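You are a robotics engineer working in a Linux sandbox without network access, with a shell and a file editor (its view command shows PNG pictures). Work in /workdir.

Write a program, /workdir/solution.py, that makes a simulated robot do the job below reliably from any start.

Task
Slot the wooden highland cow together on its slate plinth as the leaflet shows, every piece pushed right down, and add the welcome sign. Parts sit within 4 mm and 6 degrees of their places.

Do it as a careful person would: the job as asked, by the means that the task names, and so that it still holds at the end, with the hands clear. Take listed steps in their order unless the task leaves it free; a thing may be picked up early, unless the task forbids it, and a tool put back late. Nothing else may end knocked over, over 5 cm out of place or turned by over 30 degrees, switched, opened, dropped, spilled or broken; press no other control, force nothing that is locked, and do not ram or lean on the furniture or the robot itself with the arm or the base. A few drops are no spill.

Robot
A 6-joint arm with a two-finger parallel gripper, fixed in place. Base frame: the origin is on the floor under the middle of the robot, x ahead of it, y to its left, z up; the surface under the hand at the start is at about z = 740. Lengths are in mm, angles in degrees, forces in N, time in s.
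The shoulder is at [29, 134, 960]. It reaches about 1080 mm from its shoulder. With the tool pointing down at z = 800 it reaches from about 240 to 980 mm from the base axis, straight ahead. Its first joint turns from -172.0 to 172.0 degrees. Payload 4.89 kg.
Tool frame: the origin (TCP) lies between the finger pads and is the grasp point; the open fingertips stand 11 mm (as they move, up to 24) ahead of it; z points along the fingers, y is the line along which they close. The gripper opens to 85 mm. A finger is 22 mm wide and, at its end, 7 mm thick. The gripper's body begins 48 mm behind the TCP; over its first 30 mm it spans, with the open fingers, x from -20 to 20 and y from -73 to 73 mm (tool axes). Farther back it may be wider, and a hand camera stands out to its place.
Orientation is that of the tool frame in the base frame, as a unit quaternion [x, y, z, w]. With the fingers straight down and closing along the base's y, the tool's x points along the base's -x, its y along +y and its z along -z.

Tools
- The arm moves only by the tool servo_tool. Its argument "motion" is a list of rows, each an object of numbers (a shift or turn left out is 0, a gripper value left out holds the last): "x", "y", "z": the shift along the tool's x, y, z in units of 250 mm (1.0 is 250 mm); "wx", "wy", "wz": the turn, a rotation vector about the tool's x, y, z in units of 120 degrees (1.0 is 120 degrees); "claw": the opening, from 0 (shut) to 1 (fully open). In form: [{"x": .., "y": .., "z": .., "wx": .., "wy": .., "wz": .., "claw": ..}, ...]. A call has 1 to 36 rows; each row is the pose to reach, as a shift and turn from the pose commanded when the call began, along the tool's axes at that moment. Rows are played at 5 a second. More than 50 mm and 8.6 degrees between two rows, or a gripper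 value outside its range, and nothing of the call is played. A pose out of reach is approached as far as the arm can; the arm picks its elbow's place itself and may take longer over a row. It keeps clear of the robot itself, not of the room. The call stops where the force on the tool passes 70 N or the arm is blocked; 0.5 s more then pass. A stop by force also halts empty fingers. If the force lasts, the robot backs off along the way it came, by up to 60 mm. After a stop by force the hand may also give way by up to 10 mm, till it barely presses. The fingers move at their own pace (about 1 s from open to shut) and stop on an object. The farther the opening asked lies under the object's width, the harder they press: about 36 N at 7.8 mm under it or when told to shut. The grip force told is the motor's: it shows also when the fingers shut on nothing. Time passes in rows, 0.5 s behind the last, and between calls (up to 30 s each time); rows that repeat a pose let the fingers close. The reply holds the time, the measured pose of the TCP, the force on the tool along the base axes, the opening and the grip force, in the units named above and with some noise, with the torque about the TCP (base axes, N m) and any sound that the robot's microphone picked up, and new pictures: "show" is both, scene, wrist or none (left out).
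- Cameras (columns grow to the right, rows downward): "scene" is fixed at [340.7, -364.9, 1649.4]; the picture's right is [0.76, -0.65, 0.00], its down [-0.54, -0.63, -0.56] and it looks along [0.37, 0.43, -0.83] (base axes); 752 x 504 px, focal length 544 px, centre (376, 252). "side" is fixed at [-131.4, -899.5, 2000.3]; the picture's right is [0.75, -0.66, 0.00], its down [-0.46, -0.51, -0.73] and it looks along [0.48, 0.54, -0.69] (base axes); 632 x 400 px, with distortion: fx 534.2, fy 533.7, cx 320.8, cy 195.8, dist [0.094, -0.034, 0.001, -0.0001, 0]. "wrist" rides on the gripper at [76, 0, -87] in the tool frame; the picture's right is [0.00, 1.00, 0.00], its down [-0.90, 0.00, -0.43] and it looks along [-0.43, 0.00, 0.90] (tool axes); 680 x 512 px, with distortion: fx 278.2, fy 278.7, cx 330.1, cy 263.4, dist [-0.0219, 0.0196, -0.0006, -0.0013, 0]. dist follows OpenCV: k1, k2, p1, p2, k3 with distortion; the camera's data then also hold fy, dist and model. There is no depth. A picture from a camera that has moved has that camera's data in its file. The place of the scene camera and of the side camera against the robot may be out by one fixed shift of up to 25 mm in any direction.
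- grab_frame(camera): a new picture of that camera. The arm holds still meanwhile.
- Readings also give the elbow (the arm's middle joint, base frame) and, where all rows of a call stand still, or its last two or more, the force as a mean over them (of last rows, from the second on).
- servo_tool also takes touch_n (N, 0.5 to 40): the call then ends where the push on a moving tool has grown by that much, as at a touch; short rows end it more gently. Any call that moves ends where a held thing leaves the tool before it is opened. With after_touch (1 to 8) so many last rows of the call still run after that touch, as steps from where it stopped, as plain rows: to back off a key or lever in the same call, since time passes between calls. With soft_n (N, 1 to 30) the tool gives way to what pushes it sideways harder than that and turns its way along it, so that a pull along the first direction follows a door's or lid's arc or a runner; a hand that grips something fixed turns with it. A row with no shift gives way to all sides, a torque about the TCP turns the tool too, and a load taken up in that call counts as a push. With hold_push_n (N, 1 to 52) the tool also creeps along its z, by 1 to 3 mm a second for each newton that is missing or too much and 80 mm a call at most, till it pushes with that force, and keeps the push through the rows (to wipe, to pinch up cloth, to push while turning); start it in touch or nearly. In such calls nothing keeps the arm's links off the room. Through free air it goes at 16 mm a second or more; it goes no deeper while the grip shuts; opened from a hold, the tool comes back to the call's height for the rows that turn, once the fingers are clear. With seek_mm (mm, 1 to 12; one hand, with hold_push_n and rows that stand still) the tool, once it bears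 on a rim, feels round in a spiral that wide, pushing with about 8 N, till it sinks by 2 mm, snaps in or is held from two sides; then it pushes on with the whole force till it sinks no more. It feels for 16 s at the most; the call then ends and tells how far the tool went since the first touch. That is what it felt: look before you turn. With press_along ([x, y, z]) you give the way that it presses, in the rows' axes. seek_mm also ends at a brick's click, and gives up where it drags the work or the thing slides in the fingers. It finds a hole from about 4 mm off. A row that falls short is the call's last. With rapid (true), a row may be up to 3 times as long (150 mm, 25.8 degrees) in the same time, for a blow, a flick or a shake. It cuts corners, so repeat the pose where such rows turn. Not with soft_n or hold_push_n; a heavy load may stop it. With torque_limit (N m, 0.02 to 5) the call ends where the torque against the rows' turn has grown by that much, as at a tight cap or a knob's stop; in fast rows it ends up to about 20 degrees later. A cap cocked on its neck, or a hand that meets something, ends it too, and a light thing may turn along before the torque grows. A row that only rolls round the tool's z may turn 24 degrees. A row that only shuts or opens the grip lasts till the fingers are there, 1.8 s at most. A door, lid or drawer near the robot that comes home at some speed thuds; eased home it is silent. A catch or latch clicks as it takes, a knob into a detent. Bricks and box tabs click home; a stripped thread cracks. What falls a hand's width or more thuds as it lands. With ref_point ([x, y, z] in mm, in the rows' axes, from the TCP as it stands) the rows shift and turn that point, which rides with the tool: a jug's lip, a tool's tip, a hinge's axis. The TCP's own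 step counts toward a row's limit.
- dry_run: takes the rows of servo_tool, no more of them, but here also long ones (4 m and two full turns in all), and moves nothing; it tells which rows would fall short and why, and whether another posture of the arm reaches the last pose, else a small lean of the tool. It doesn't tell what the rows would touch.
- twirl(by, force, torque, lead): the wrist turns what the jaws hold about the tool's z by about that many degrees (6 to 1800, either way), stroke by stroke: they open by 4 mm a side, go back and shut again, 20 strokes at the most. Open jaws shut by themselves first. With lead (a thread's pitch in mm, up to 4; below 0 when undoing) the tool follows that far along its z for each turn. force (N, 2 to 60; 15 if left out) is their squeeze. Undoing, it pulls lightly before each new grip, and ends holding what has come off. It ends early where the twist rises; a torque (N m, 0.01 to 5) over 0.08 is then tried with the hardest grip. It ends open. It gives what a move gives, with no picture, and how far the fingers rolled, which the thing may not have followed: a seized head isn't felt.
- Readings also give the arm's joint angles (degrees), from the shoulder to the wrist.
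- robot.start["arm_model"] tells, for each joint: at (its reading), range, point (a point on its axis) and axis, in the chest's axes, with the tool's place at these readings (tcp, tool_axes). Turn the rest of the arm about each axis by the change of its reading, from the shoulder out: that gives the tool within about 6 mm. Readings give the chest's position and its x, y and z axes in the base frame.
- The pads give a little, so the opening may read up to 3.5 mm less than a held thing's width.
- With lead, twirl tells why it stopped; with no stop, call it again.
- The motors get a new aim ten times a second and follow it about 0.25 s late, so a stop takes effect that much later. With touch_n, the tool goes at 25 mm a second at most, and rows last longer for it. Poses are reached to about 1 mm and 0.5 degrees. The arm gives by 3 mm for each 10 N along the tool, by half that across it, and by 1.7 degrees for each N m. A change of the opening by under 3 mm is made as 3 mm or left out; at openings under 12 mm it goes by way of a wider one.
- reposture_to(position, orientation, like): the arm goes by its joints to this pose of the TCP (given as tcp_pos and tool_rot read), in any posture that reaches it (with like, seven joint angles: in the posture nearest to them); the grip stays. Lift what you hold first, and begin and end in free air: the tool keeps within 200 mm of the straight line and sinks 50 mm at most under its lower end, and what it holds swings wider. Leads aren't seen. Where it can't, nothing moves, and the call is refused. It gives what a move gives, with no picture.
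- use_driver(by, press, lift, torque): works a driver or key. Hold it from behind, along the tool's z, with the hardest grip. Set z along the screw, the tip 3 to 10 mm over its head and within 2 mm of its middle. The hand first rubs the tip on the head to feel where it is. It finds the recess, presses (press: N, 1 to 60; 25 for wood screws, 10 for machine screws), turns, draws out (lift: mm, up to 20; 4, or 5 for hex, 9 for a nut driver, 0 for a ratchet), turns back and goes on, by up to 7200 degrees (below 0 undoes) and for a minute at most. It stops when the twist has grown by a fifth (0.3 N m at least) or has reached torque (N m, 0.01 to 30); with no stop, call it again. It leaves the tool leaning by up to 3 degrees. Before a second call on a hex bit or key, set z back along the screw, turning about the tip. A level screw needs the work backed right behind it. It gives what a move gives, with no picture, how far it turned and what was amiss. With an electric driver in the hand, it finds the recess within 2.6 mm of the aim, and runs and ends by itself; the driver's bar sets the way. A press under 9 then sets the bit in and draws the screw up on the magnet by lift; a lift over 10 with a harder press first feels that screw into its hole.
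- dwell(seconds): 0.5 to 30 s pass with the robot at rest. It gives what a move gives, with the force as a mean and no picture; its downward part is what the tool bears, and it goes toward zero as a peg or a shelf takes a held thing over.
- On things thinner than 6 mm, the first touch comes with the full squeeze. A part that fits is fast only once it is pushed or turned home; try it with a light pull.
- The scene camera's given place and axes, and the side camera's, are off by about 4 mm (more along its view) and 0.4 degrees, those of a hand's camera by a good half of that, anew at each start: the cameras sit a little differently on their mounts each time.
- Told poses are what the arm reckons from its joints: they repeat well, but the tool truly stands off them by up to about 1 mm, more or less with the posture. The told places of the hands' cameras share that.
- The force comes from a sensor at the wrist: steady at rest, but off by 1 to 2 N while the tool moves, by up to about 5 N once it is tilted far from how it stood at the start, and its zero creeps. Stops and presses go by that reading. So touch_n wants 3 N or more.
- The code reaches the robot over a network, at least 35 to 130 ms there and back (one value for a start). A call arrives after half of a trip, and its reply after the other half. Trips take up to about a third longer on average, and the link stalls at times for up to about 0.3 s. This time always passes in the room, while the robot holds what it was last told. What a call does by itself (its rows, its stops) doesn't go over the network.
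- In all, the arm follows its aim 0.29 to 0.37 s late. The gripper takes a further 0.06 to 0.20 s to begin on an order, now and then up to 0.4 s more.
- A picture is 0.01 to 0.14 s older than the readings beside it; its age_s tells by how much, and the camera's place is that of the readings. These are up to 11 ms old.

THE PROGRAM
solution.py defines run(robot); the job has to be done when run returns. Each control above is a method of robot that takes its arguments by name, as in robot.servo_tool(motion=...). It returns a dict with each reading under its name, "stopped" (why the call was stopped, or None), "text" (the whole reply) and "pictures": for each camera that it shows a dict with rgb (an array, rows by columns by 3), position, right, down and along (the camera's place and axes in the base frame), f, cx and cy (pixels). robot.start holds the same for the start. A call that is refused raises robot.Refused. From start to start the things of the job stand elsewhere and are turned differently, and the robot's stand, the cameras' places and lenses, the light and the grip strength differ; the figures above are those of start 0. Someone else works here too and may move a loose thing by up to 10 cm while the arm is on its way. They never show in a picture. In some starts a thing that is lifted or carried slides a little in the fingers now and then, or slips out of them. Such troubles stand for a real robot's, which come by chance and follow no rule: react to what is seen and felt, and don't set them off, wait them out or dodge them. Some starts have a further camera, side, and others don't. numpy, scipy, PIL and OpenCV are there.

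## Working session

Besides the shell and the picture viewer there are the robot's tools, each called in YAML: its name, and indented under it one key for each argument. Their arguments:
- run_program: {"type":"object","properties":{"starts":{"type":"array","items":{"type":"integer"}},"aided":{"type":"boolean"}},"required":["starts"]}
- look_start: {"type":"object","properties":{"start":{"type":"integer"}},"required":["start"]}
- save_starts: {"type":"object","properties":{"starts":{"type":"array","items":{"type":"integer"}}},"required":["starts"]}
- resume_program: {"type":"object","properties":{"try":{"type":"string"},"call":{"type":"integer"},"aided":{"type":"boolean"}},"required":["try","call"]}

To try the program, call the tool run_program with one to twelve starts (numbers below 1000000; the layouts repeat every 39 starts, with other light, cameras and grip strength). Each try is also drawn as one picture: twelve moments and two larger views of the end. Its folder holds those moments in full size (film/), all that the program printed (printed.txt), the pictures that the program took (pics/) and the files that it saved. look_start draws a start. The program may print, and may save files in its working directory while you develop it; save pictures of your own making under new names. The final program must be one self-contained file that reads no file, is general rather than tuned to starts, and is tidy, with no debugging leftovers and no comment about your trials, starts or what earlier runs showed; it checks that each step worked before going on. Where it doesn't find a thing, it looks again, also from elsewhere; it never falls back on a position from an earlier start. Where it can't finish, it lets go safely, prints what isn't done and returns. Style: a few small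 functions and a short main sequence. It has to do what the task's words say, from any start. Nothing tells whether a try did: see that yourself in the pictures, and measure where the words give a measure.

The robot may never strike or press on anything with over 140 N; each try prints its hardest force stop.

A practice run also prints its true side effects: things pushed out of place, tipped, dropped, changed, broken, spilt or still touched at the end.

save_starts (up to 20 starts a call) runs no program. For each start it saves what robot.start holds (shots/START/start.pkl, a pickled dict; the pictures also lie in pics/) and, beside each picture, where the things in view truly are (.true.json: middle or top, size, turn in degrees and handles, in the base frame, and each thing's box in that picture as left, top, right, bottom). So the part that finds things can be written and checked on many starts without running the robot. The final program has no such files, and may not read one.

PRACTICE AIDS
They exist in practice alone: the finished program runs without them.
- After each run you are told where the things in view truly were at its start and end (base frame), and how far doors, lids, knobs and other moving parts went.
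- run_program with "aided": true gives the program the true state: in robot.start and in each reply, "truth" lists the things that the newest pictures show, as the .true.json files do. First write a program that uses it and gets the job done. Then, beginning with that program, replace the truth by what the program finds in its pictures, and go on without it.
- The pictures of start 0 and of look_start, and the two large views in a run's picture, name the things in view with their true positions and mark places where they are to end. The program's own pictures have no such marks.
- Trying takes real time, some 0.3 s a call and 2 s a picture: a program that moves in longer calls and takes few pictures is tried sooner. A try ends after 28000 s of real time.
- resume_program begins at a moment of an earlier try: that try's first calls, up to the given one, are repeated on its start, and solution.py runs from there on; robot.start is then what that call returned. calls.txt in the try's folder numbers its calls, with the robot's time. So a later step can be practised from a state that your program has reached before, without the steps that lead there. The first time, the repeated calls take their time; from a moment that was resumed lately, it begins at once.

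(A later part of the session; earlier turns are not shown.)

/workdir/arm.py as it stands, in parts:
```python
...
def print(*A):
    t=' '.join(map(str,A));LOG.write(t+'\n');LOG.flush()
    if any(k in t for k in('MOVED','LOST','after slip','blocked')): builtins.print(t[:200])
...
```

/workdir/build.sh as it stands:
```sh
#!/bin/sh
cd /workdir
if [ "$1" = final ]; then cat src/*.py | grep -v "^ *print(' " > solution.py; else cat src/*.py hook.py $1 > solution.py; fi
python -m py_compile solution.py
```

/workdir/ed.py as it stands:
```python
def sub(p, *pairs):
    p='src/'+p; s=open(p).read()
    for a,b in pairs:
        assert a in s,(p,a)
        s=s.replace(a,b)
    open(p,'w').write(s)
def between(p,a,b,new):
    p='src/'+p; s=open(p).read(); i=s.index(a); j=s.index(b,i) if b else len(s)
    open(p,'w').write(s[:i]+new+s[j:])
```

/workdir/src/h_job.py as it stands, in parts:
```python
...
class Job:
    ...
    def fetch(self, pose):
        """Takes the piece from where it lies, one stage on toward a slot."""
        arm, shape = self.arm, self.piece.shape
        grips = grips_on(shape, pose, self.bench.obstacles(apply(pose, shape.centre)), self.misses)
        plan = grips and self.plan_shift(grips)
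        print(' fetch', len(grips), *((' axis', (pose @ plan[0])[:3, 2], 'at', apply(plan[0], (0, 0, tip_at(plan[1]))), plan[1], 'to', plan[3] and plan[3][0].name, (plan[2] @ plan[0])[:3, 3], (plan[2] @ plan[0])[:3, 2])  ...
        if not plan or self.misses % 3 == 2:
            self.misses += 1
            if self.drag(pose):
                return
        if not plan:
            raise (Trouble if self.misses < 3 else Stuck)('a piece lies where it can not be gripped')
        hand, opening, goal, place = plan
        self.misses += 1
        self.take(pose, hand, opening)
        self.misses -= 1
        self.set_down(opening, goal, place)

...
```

```bash
cd /workdir && cat src/c_vision.py src/d_find.py
```

```text
# ---------------------------------------------------------------- vision

FINE = 100        # a picture's slopes are kept as whole numbers, this much magnified
TIP = 24.2        # how far the nearly shut fingertips stand ahead of the TCP


def gripper_shape(opening):
    w = opening / 2
    side = [(w + 10, TIP + 3), (w + 17, TIP - 5), (w + 19, TIP - 38), (w + 37, TIP - 46), (76, TIP - 95), (76, -110)]
    return Shape(mirrored(side), 34, rz(90))


class View:
    """A picture of the wrist camera; `mount` corrects the camera's told place."""

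    def __init__(self, picture, tool, opening, mount):
        axes = np.array([picture[k] for k in ('right', 'down', 'along')]).T
        self.told = pose_of(picture['position'], Rotation.from_matrix(axes).as_matrix())
        self.mount, self.tool, self.gripper = mount, tool, gripper_shape(opening)
        self.focal = np.array([picture['f'], picture.get('fy', picture['f'])])
        self.centre = np.array([picture['cx'], picture['cy']])
        self.dist = picture.get('dist', np.zeros(5))
        image = cv2.GaussianBlur(np.float32(picture['rgb']), (0, 0), 0.8)
        scale = 8 * np.sqrt(cv2.blur(image, (7, 7)).mean(2, keepdims=True) / 100 + 0.2)
        self.slopes = [np.int16(FINE * cv2.Sobel(image, -1, *way) / scale) for way in ((1, 0), (0, 1))]
        self.image, self.changed = np.uint8(image + 0.5), np.ones(image.shape[:2], np.uint8)

    @property
    def camera(self):
        return self.told @ self.mount

    def project(self, points):
        local = apply(inv(self.camera), points)
        x, y = np.moveaxis(local[..., :2] / local[..., 2:].clip(1), -1, 0).clip(-3, 3)
        k1, k2, p1, p2, k3 = self.dist
        r = x * x + y * y
        radial = 1 + r * (k1 + r * (k2 + r * k3))
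        return np.stack([x * radial + 2 * p1 * x * y + p2 * (r + 2 * x * x),
                         y * radial + 2 * p2 * x * y + p1 * (r + 2 * y * y)], -1) * self.focal + self.centre

    def sees(self, points, things):
        """Which points are in the picture and not behind the gripper or one of the things."""
        pixels = self.project(points)
        seen = ((pixels > 4) & (pixels < np.array(self.image.shape[1::-1]) - 5)).all(-1)
        for shape, pose in [(self.gripper, self.tool), *things]:
            seen[seen] = ~shape.hides(pose, self.camera[:3, 3], points[seen])
        return seen

    def edge_field(self):
        """The picture's edges, as complex numbers with twice the angle of their normals."""
        square = (((self.slopes[0] + np.complex64(1j) * self.slopes[1]) / FINE) ** 2).sum(2)
        return square / (np.abs(square) + 60)

    def compare(self, before):
        """Marks what has changed since an earlier view from the same place, and wipes out all other edges."""
        points = apply(self.camera, 370 * np.array([(x, y, 1) for x in (-0.7, 0.7) for y in (-0.6, 0.4)]))
        warp = cv2.findHomography(before.project(points), self.project(points))[0]
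        new, old = np.float32(self.image), np.float32(before.image)
        warped = cv2.warpPerspective(old, warp, new.shape[1::-1], borderMode=cv2.BORDER_REPLICATE)
        gain = np.median((new + 1) / (warped + 1), axis=(0, 1))
        change = np.minimum(*(np.abs(np.sqrt(new + 10) - np.sqrt(gain * image + 10)).max(2) for image in (old, warped)))
        self.changed = cv2.dilate(cv2.erode(np.uint8(change > 0.5), np.ones((3, 3))), np.ones((7, 7)))
        for slope in self.slopes:
            slope *= self.changed[..., None]

    def ignore(self, things):
        """Wipes out the edges that belong to these things."""
        edges = Edges(self, things, [], 1)
        known = np.zeros(self.image.shape[:2], complex)
        known[tuple(np.rint(edges.pixels[:, ::-1]).astype(int).T)] = (edges.normal @ (1, 1j)) ** 2
        known = gaussian_filter(known, 1.5, radius=2)
        product = self.edge_field() * known.conj()
        for slope in self.slopes:
            slope[product.real > 0.6 * np.abs(product)] = 0


def sample(image, pixels):
    return np.float32(cv2.remap(image, np.float32(pixels), None, cv2.INTER_LINEAR, borderMode=cv2.BORDER_REPLICATE))


class Edges:
    """The visible edge points of some things in a view, and the picture's edges that lie near each."""

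    def __init__(self, view, things, others, reach):
        points = np.vstack([apply(pose, shape.points) for shape, pose in things])
        steps = np.vstack([shape.steps @ pose[:3, :3].T for shape, pose in things])
        seen = view.sees(points, [*things, *others])
        self.view, self.points = view, points[seen]
        self.pixels = view.project(self.points)
        along = view.project(self.points + steps[seen]) - self.pixels
        length = norm(along, axis=1) + 1e-6
        self.weight = length.clip(max=4) / 4
        self.normal = along[:, ::-1] * (1, -1) / length[:, None]
        self.found, self.strength = np.zeros((2, len(length), 6))
        if len(length):
            self.search(np.arange(-reach - 1, reach + 1.1, 0.5))

    def search(self, offsets):
        nx, ny = self.normal.T[..., None, None]
        line = self.pixels[:, None] + offsets[:, None] * self.normal[:, None]
        gx, gy = (sample(slope, line) / FINE for slope in self.view.slopes)
        across, along = norm(gx * nx + gy * ny, axis=2), norm(gy * nx - gx * ny, axis=2)
        a, b, c = across[:, :-4], across[:, 2:-2], across[:, 4:]
        peak = (b > across[:, 1:-3]) & (b >= across[:, 3:-1])
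        place = offsets[2:-2] + ((c - a) / (2 * (2 * b - a - c).clip(1e-3))).clip(-0.5, 0.5)
        clear = (b - 1.5 * along[:, 2:-2] - 1).clip(0) * peak
        strength = clear / (clear + 4)
        best = np.argsort(-strength, axis=1)[:, :6]
        self.found, self.strength = (np.take_along_axis(v, best, 1) for v in (place, strength))

    def shift(self, motion):
        """How far, in pixels across the edges, a motion takes the points."""
        return ((self.view.project(apply(motion, self.points)) - self.pixels) * self.normal).sum(1)

    def nearest(self, shift, spread):
        """For edges shifted so far: the best picture edge of each, and how well it fits."""
        fit = self.strength * np.exp(-0.5 * ((self.found - shift[:, None]) / spread) ** 2)
        rows, best = np.arange(len(fit)), fit.argmax(1)
        return self.found[rows, best], fit[rows, best] * self.weight


def best_on_grid(edges, slopes, spans, reach):
    """Tries all combinations of the free motions within their spans, a pixel or so apart."""
    offsets = np.arange(-reach, reach + 0.1, 0.5)
    table = np.vstack([np.stack([e.nearest(np.full(len(e.points), t), 1.2)[1] for t in offsets], 1) for e in edges])
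    keep = np.linspace(0, len(table) - 1, min(len(table), 700)).astype(int)
    table, slopes = np.pad(table[keep], ((0, 0), (1, 1))), np.vstack(slopes)[keep]
    counts = np.ceil(spans * np.sqrt((slopes ** 2).mean(0)) / 1.2).astype(int).clip(1, 12)
    grid = np.array(list(itertools.product(*(np.linspace(-s, s, 2 * n + 1) for s, n in zip(spans, counts)))))
    score = sum(row[np.rint(2 * (grid @ slope + reach) + 1).astype(int).clip(0, len(row) - 1)]
                for row, slope in zip(table, slopes))
    return grid[(score * (1 - 0.03 * ((grid / spans) ** 2).sum(1))).argmax()]


def fit(views, pose, parts, motions, others=()):
    """Moves a body of parts (shape, pose in the body) by the motions (twists, each as long as the
    search is to go) till its edges lie on those of the views. Gives the pose and a score from 0 to 1."""
    motions = np.array(motions, float)
    spans = norm(motions, axis=1)
    units = motions / spans[:, None]
    moved = np.zeros(len(spans))
    for coarse in True, False:
        placed = pose @ twist(moved @ units)
        things = [(shape, placed @ local) for shape, local in parts]
        edges = [Edges(view, things, others, 3) for view in views]
        if sum(e.weight.sum() for e in edges) < 5:
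            return pose, 0.0
        nudges = [pose @ twist(moved @ units + 0.1 * unit) @ inv(placed) for unit in units]
        slopes = [np.stack([10 * e.shift(nudge) for nudge in nudges], 1) for e in edges]
        step = np.zeros(len(spans))
        if coarse:
            reach = int(min(30, np.percentile(np.abs(np.vstack(slopes)) @ spans, 90) + 2))
            for e in edges:
                if len(e.points):
                    e.search(np.arange(-reach - 1, reach + 1.1, 0.5))
            step = best_on_grid(edges, slopes, spans, reach)
        for spread in (1.2, 1.0) if coarse else (1.0, 0.8, 0.7, 0.7, 0.7):
            matrix = np.diag(2 / spans ** 2)
            pull = -matrix @ (moved + step)
            for e, slope in zip(edges, slopes):
                found, weight = e.nearest(slope @ step, spread)
                matrix = matrix + slope.T * weight @ slope
                pull = pull + slope.T * weight @ (found - slope @ step)
            step = step + np.linalg.solve(matrix, pull)
        moved = moved + step
    support = sum(e.nearest(slope @ step, 0.9)[1].sum() for e, slope in zip(edges, slopes))
    return pose @ twist(moved @ units), support / (5 + sum(e.weight.sum() for e in edges))


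# ---------------------------------------------------------------- finding things

CELL = 2.0        # of the maps of the table


class Piece:
    """`slot` is the piece's place in its stand, `local` how it was last seen to stand there."""

    def __init__(self, name, stand, slot):
        self.name, self.shape, self.stand, self.colour = name, SHAPES[name], None, None
        self.enter(stand, slot)

    def enter(self, stand, slot):
        self.stand, self.slot, self.local = stand, slot, slot
        stand.pieces.append(self)
        if stand.shape is not PLINTH:
            self.home = stand, slot

    def leave(self):
        if self.stand:
            self.stand.pieces.remove(self)
            self.stand = None

    def colours(self, views, pose, others):
        """What the views show where the piece's faces would be."""
        points = apply(pose, self.shape.centre + 0.85 * (self.shape.face[::9] - self.shape.centre))
        return np.vstack([sample(view.image, view.project(points)[None])[0, view.sees(points, others)]
                          for view in views])

    def likeness(self, views, pose, others):
        """1 where the views show the piece's colour at the pose, in whatever light, and down to 0.55 where not."""
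        if self.colour is None:
            return 1.0
        (r, g, b), (red, green, blue) = self.colour, self.colours(views, pose, others).T
        hue = np.abs(green - blue - (g - b) / max(r - b, 1) * (red - blue)) < 4 + 0.11 * (red - blue)
        full = (red - blue + 3) / (red + 10) > 0.3 * (r - b) / (r + 10)
        alike = (hue | (red > 240)) & full & (red > 0.3 * r - 3) & (red < 7 * r + 40)
        return np.interp(alike.sum() / (len(alike) + 1), (0.15, 0.6), (0.55, 1))


class Stand:
    """A loose thing on the table that pieces stand in: a rack, a holder or the plinth.
    One that is alike at both ends is taken to have its x toward `way`."""

    def __init__(self, name, shape, slots=(), way=np.zeros(6)):
        self.name, self.shape, self.slots, self.way, self.pieces = name, shape, slots, way[:3], []
        self.half = np.abs(shape.points[:, :2]).max(0)
        self.pose = None

    def covers(self, pose, points, margin=0):
        return (np.abs(apply(inv(pose), points)[..., :2]) < self.half + margin).all(-1)

    def parts(self):
        return [(self.shape, np.eye(4))] + [(piece.shape, piece.local) for piece in self.pieces]

    def things(self, but=None):
        return [(self.shape, self.pose)] + [(p.shape, self.pose @ p.local) for p in self.pieces if p is not but]


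def level_grid(centre, half, height):
    xs, ys = (np.arange(c - h, c + h, CELL) for c, h in zip(centre, half))
    return np.stack(np.meshgrid(xs, ys, [height]), -1)[:, :, 0]


def edge_map(views, grid):
    """The views' edges laid on a level grid, as complex numbers with twice the edges' angle."""
    total, count = 0, 0.3
    for view in views:
        seen = view.sees(grid.reshape(-1, 3), []).reshape(grid.shape[:2])
        flat = np.sqrt(sample(view.image, view.project(grid)).clip(0) + 20)
        square = ((cv2.Sobel(flat, -1, 1, 0) + 1j * cv2.Sobel(flat, -1, 0, 1)) ** 2).sum(2)
        total, count = total + seen * square / (np.abs(square) + 12), count + seen
    return total / count


def candidates(views, shape, centre, half, yaws, count, known):
    """Poses at which the top face of the shape best matches the views, apart from the known stands."""
    grid = level_grid(centre, half, TABLE + shape.points[0, 2])
    edges = edge_map(views, grid)
    for stand in known:
        edges[stand.covers(stand.pose, grid, 5)] = 0
    maps = [cv2.GaussianBlur(np.float32(part), (0, 0), 0.8) for part in (edges.real, edges.imag)]
    radius = int(norm(shape.points[:, :2], axis=1).max() / CELL) + 2
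    best, turn = np.zeros((2, *edges.shape))
    for yaw in yaws:
        cells = np.rint(apply(rz(yaw), shape.points) / CELL).astype(int) + radius
        steps = apply(rz(yaw), shape.steps)
        kernel = np.zeros((2 * radius + 1,) * 2, complex)
        kernel[cells[:, 1], cells[:, 0]] = -np.exp(2j * np.arctan2(steps[:, 1], steps[:, 0]))
        score = sum(cv2.filter2D(m, -1, np.float32(k), borderType=cv2.BORDER_CONSTANT)
                    for m, k in zip(maps, (kernel.real, kernel.imag)))
        best, turn = np.maximum(score, best), np.where(score > best, yaw, turn)
    rows, cols = np.nonzero((best == cv2.dilate(best, np.ones((7, 7)))) & (best > 0))
    order = np.argsort(-best[rows, cols])[:count]
    return [at(*grid[r, c, :2], TABLE) @ rz(turn[r, c]) for r, c in zip(rows[order], cols[order])]


def placings(views, stand, poses, others=()):
    """The stand fitted from each of the poses, as (pose, score), the best first."""
    fits = [fit(views, pose, stand.parts(), [6 * X, 6 * Y, 2.5 * RZ], others) for pose in poses]
    return sorted(fits, key=lambda found: -found[1])


def overlap(a, pose_a, b, pose_b):
    return a.covers(pose_a, apply(pose_b, b.shape.points[::6]), -5).any()


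def arrange(views, stands, known):
    """Gives the stands the best fitting places at which none overlaps another. Tells whether all were plain to see."""
    others, options = [thing for stand in known for thing in stand.things()], []
    for stand in stands:
        poses = candidates(views, stand.shape, (850, 0), (330, 700), np.arange(-90, 90, 2.0), 10, known)
        poses += [pose @ rz(180) for pose in poses]
        options.append(placings(views, stand, [pose for pose in poses if pose[:3, 0] @ stand.way >= 0], others))
    for choice in sorted(itertools.product(*options), key=lambda choice: -sum(score for _, score in choice)):
        placed = [(stand, pose) for stand, (pose, _) in zip(stands, choice)]
        if not any(overlap(*a, *b) for a, b in itertools.permutations(placed + [(s, s.pose) for s in known], 2)):
            print(' arrange', *[(stand.name, np.int32(pose[:2, 3]).tolist(), round(float(score), 2)) for stand, (pose, score) in zip(stands, choice)])
            if min(score for _, score in choice) < 0.25:
                break
            for stand, pose in placed:
                stand.pose = pose
            return True
    return False


def identify(views, racks, names):
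    """Finds out which of the named pieces stands in which slot of the racks."""
    slots = [(rack, slot) for rack in racks for slot in rack.slots]
    for _ in range(2):
        scores = []
        for rack, local in slots:
            others = [(rack.shape, rack.pose)]
            others += [(p.shape, rack.pose @ p.local) for p in rack.pieces if not np.allclose(p.local, local)]
            fits = {name: fit(views, rack.pose @ local, [(SHAPES[name], np.eye(4))], [2 * X, Y], others)[1]
                    for name in set(names)}
            scores.append([fits[name] for name in names])
        for rack in racks:
            rack.pieces = []
        for row, column in zip(*linear_sum_assignment(scores, maximize=True)):
            Piece(names[column], *slots[row])


def calibrate(views, plinth, mount):
    """Corrects the camera's place on the hand, so that the views of the bare plinth agree with each other."""
    matches = []
    for view in views:
        pose, _ = fit([view], plinth.pose, plinth.parts(), [8 * X, 8 * Y, 2 * RZ])
        pose, score = fit([view], pose, plinth.parts(), [2 * X, 2 * Y, 7 * Z, RZ])
        if score > 0.4:
            edges = Edges(view, [(plinth.shape, pose)], [], 3)
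            found, weight = edges.nearest(np.zeros(len(edges.points)), 0.9)
            matches.append((edges, apply(inv(pose), edges.points), found, np.sqrt(weight)))
    if len(matches) < len(views) - 1:
        return False

    def misfit(v):
        mount[:] = twist(v[:6])
        errors = [v / (2.5, 2.5, 4, 0.25, 0.25, 0.25, 30, 30, 30)]
        for edges, points, found, weight in matches:
            pixels = edges.view.project(apply(plinth.pose @ at(*v[6:8]) @ rz(v[8]), points))
            errors.append(weight * (((pixels - edges.pixels) * edges.normal).sum(1) - found) / 1.5)
        return np.concatenate(errors)

    best = least_squares(misfit, np.zeros(9)).x
    mount[:], plinth.pose = twist(best[:6]), plinth.pose @ at(*best[6:8]) @ rz(best[8])
    return True


# ---------------------------------------------------------------- finding a fallen piece

class EdgeSpace:
    """The cells over the table through which several views show an edge. For each, two tensors tell for
    any direction of that edge how plainly the views show it, and how well they could."""
    STEP, LOW, SIZE = 3.0, np.array((480, -660, TABLE - 3)), (220, 440, 64)

    def __init__(self, views, things):
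        taken = self.cells_with_edges(views)
        self.points = self.LOW + self.STEP * np.argwhere(taken)
        self.index = np.full(taken.size, -1, np.int32)
        self.index[taken.ravel()] = np.arange(len(self.points))
        self.tensors = np.zeros((len(self.points) + 2, 2, 3, 3), np.float32)
        for view in views:
            field = view.edge_field()
            thin = 2 * (gaussian_filter(field, 1) - gaussian_filter(field, 4))
            for some in np.array_split(np.arange(len(self.points)), 10):
                self.add(view, thin, some[view.sees(self.points[some], things)])
        # The last two stand for the cells under the table, and for those without an edge.
        self.index[::self.SIZE[2]] = -2
        self.tensors[-2:] = np.multiply.outer([(-1, 1), (-0.15, 1.5)], np.eye(3))

    def cells_with_edges(self, views):
        layer = self.LOW + self.STEP * np.moveaxis(np.indices((*self.SIZE[:2], 1)), 0, -1)[:, :, 0]
        votes = np.zeros(self.SIZE, np.uint8)
        for view in views:
            marks = np.pad(cv2.dilate(np.uint8(np.abs(view.edge_field()) > 0.25), np.ones((3, 3)))[1:-1, 1:-1], 1)
            for k in range(1, self.SIZE[2]):
                votes[..., k] += sample(marks, view.project(layer + (0, 0, self.STEP * k))) > 0
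        return next(votes >= least for least in itertools.count(3) if (votes >= least).mean() < 0.08)

    def add(self, view, field, cells):
        pixels = view.project(self.points[cells])
        axes = np.stack([(view.project(self.points[cells] + way) - pixels) @ (1, 1j) for way in np.eye(3)], 1)
        axes = (axes / norm(axes, axis=1, keepdims=True))[..., None]
        pixels = tuple(np.rint(pixels[:, ::-1]).astype(int).T)
        self.tensors[cells, 0] -= (field[pixels].conj()[:, None, None] * axes * axes.swapaxes(1, 2)).real
        self.tensors[cells, 0] -= 0.5 * np.eye(3) * (1 - view.changed[pixels])[:, None, None]
        self.tensors[cells, 1] += (axes * axes.swapaxes(1, 2).conj()).real

    def plainest(self, count):
        """The places and directions of the plainest edges."""
        values, vectors = np.linalg.eigh(self.tensors[:-2, 0])
        best = np.argsort(-values[:, 2])[:count]
        return self.points[best], vectors[best, :, 2]

    def score(self, poses, points, ways):
        """How well the edge points of a shape show at each of the poses."""
        if len(poses) > 1000:
            return np.concatenate([self.score(half, points, ways) for half in np.array_split(poses, 2)])
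        turns = poses[:, :3, :3].swapaxes(1, 2)
        cells = np.rint((points @ turns + poses[:, None, :3, 3] - self.LOW) / self.STEP).astype(int)
        tensors = self.tensors[self.index[np.ravel_multi_index(cells.T, self.SIZE, mode='clip').T]]
        ways = np.float32(ways @ turns)
        shown, seen = np.einsum('nmkij,nmij->kn', tensors, ways[..., None] * ways[..., None, :]) / len(points)
        return shown / np.sqrt(seen + 0.5)


def frames(points, ways, random):
    """Poses at the points with their x along the ways, either way round, and rolled at random."""
    ways = ways * random.choice((-1, 1), (len(ways), 1))
    sides = np.cross(ways, random.normal(size=ways.shape))
    sides /= norm(sides, axis=1, keepdims=True)
    poses = np.tile(np.eye(4), (len(ways), 1, 1))
    poses[:, :3] = np.stack([ways, sides, np.cross(ways, sides), points], 2)
    return poses


def jolted(poses, shape, sizes, random):
    """The poses, each moved at random by about its size, mostly in the shape's plane."""
    jolts = np.tile(np.eye(4), (len(poses), 1, 1))
    turns = random.normal(size=(len(poses), 3)) * sizes * (0.5, 1, 0.5) / norm(shape.high - shape.centre)
    jolts[:, :3, :3] = Rotation.from_rotvec(turns).as_matrix()
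    jolts[:, :3, 3] = random.normal(size=(len(poses), 3)) * sizes * (0.8, 0.3, 0.8)
    return poses @ at(*shape.centre) @ jolts @ at(*-shape.centre)


def guesses(space, shape, hints):
    """Likely poses of the shape: it is laid at random along plain edges and round the hints, and shaken into place."""
    random = np.random.default_rng(0)
    some = random.choice(np.flatnonzero(np.abs(shape.steps[:, 1]) < 0.1), 90, replace=False)
    points, ways = shape.points[some], shape.steps[some] / norm(shape.steps[some], axis=1, keepdims=True)
    places, directions = space.plainest(12000)
    pools = [[jolted(np.tile(hint, (12000, 1, 1)), shape, 25, random)] for hint in hints]
    own = (random.integers(len(points), size=len(places)) for _ in range(25))
    pools.append(frames(places, directions, random) @ inv(frames(points[k], ways[k], random)) for k in own)
    for pool in pools:
        poses = np.vstack([batch[np.argsort(-space.score(batch, points[:45], ways[:45]))[:150]] for batch in pool])
        scores = space.score(poses, points, ways)
        for _ in range(240):
            tried = jolted(poses, shape, random.choice((1, 2, 4, 12), (len(poses), 1)), random)
            new = space.score(tried, points, ways)
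            poses, scores = np.where((new > scores)[:, None, None], tried, poses), np.maximum(new, scores)
            best = np.argsort(-scores)[:max(300, int(0.985 * len(poses)))]
            poses, scores = poses[best], scores[best]
        for _ in range(6):
            if len(poses):
                yield poses[0]
                poses = poses[np.abs((poses - poses[0])[:, :3] @ np.diag([40, 40, 40, 1])).max((1, 2)) > 8]


def squared(pose, centre, way, height):
    """The pose turned about a piece's centre till its face looks along the way, with that centre so far along it."""
    point, way = apply(pose, centre), way[:3]
    tilt = np.degrees(np.cross(pose[:3, 1], way)) * np.sign(pose[:3, 1] @ way)
    return at(*(height - point @ way) * way) @ about(point, twist([0, 0, 0, *tilt])) @ pose


def fit_freely(views, shape, pose, others):
    parts = [(shape, at(*-shape.centre))]
    pose = pose @ at(*shape.centre)
    for motions in [2 * X, 2 * Y, 2 * Z, 4 * RX, 3 * RY, 3 * RZ], [X, Y, Z, 2 * RX, RY, RZ]:
        pose, score = fit(views, pose, parts, motions, others)
    if abs(pose[2, 1]) > 0.99 and pose[2, 3] < TABLE + THICK / 2 + 4.5:       # it lies flat on the table
        pose = squared(pose, (0, 0, 0), Z, TABLE + THICK / 2)
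    pose = pose @ at(*-shape.centre)
    shown = sum(view.sees(apply(pose, shape.face[::40]), others).mean() for view in views)
    return pose, score * min(1, shown / 1.5)


def fit_in_slot(views, shape, slot, others):
    """The shape standing anywhere along the slot, and leaning as far as that lets it."""
    fits = [fit(views, slot @ at(x), [(shape, np.eye(4))], [6 * X, 6 * RX], others) for x in (0, -10, 10, -20, 20)]
    return max(fits, key=lambda found: found[1] + 0.03 * (found is fits[0]))
```

View /workdir/runs/051_start323/film.png

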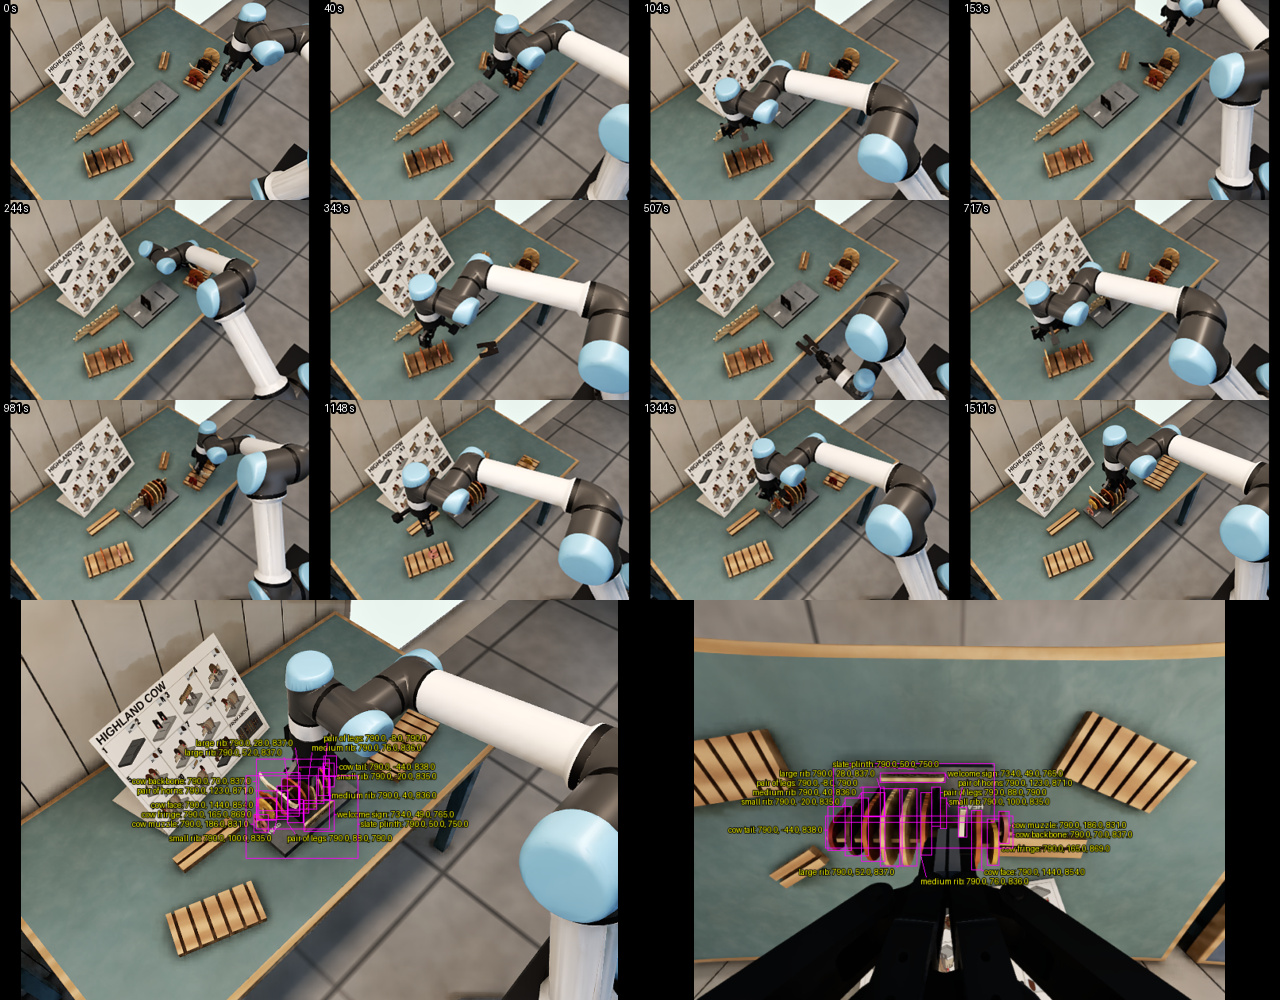

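```bash
cd /workdir && grep -n "#" solution.py | grep -v -- "-----" | cut -c1-150; python - <<'EOF'
import ast,re
s=open('solution.py').read(); t=ast.parse(s)
for n in ast.walk(t):
    if isinstance(n,(ast.FunctionDef,ast.ClassDef)) and not n.name.startswith('__') and len(re.findall(r'\b'+n.name+r'\b',s))<2: print('unused',n.name)
    if isinstance(n,ast.FunctionDef):
        st={x.id for x in ast.walk(n) if isinstance(x,ast.Name) and isinstance(x.ctx,ast.Store)}
        ld={x.id for x in ast.walk(n) if isinstance(x,ast.Name) and isinstance(x.ctx,ast.Load)}
        if st-ld-{'_'}: print('unused var',n.name,st-ld-{'_'})
EOF
```

```text
79:THICK = 6.0       # of every piece
80:SLOT = 6.8        # width of every slot
81:FOOT = 6.0        # height of the slots' floors over the table, in holders and plinth
185:# A piece's origin is the middle of its foot (the backbone's: between its legs), z is up.
202:# The plinth's origin is on the table under its middle; y points to the head, the sign is toward -x.
205:RIM = Shape(box(0, 0, 13, 600), 2, at(6.5, 0, -1) @ rx(-90), above=-1)      # the strip along the table's front edge
211:FINE = 100        # a picture's slopes are kept as whole numbers, this much magnified
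212:TIP = 24.2        # how far the nearly shut fingertips stand ahead of the TCP
380:CELL = 2.0        # of the maps of the table
564:        # The last two stand for the cells under the table, and for those without an edge.
659:    if abs(pose[2, 1]) > 0.99 and pose[2, 3] < TABLE + THICK / 2 + 4.5:       # it lies flat on the table
674:DOWN = ry(180)    # the fingers point down and the camera is toward -x
676:CLEAR = 955.0     # with the TCP at this height, the empty hand passes over everything of the kit
677:HIGH = 1035.0     # and at this one, over the leaflet too
679:# The level hand on either side of the turn at which the wrist goes over, with the arm's joint angles there.
844:# Where the fingertips hold a standing piece (x, z), and how low over the table they fit in between its neighbours.
848:LONG = 'backbone', 'sign'     # these have holders of their own, and go along the plinth
1003:        if not (arrange(views[:6], [plinth], []) or arrange(views, [plinth], [])):      # one row's views agree best
1027:            view.slopes.clear()     # from now on these views are only compared with
1148:# In the leaflet's order: the piece, its seat on the plinth, the height of the rim of its slot, and how near
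1149:# to its seat it has to come to be surely in that slot.
1158:# Where a slot is felt for: the shift along it, the shift across it, and the turn.
1168:        self.misses = 0         # how often the fingers have failed to take up the piece in work
1169:        self.piece = None       # the piece in work
1170:        self.hand = None        # the tool's pose in that piece's frame, while it is held
1203:        piece.colour = colour       # only the grip makes sure that it was the piece that was seen
1271:        # Between two ribs there is just room for a finger, if it keeps a little to the outer one.
1287:        # Beyond the legs, a firm push would tip the backbone.
unused var compare {'slope'}
unused var fetch {'arm'}
```

```bash
cd /workdir && python - <<'EOF'
from ed import *
sub('h_job.py', ('''one stage on toward a slot."""
        arm, shape = self.arm, self.piece.shape
        grips =''', '''one stage on toward a slot."""
        shape = self.piece.shape
        grips ='''))
EOF
./build.sh final && diff final_051.py solution.py; awk 'length>120' solution.py; cp solution.py final_052.py; sed -n '/def take/,/def rescue/p' solution.py
```

```text
1435c1435
<         arm, shape = self.arm, self.piece.shape
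---
>         shape = self.piece.shape
    def take(self, pose, hand, opening):
        """Grips the piece where it lies and lifts it a little. Lets go again if a rack comes up with it."""
        arm, hover = self.arm, pose @ hand @ at(z=-30)
        arm.swing(hover)
        arm.settle(hover, step=30, opening=opening)
        empty = arm.load()
        arm.move(pose @ hand, step=4, rest=1, touch_n=6)
        if norm((arm.aim - pose @ hand)[:3, 3]) > (7 if opening < 20 else 3):
            arm.move(hover, step=10)
            raise Trouble('the fingers met something')
        self.grip(inv(pose) @ arm.aim)
        if 4 < opening - arm.reply['opening'] < 17:
            arm.move(at(z=30) @ arm.aim if is_level(hover) else hover, step=8)
            self.check_hold()
            load = arm.load() - empty
            if is_level(hover) or load < 2:
                return
            arm.move(pose @ self.hand, step=4)
        arm.move(opening=opening, rest=3)
        arm.move(hover, step=8)
        raise Trouble('not held as planned')

    def fetch(self, pose):
        """Takes the piece from where it lies, one stage on toward a slot."""
        shape = self.piece.shape
        grips = grips_on(shape, pose, self.bench.obstacles(apply(pose, shape.centre)), self.misses)
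        plan = grips and self.plan_shift(grips)
        if not plan or self.misses % 3 == 2:
            self.misses += 1
            if self.drag(pose):
                return
        if not plan:
            raise (Trouble if self.misses < 3 else Stuck)('a piece lies where it can not be gripped')
        hand, opening, goal, place = plan
        self.misses += 1
        self.take(pose, hand, opening)
        self.misses -= 1
        self.set_down(opening, goal, place)

    def rescue(self, seat):
```

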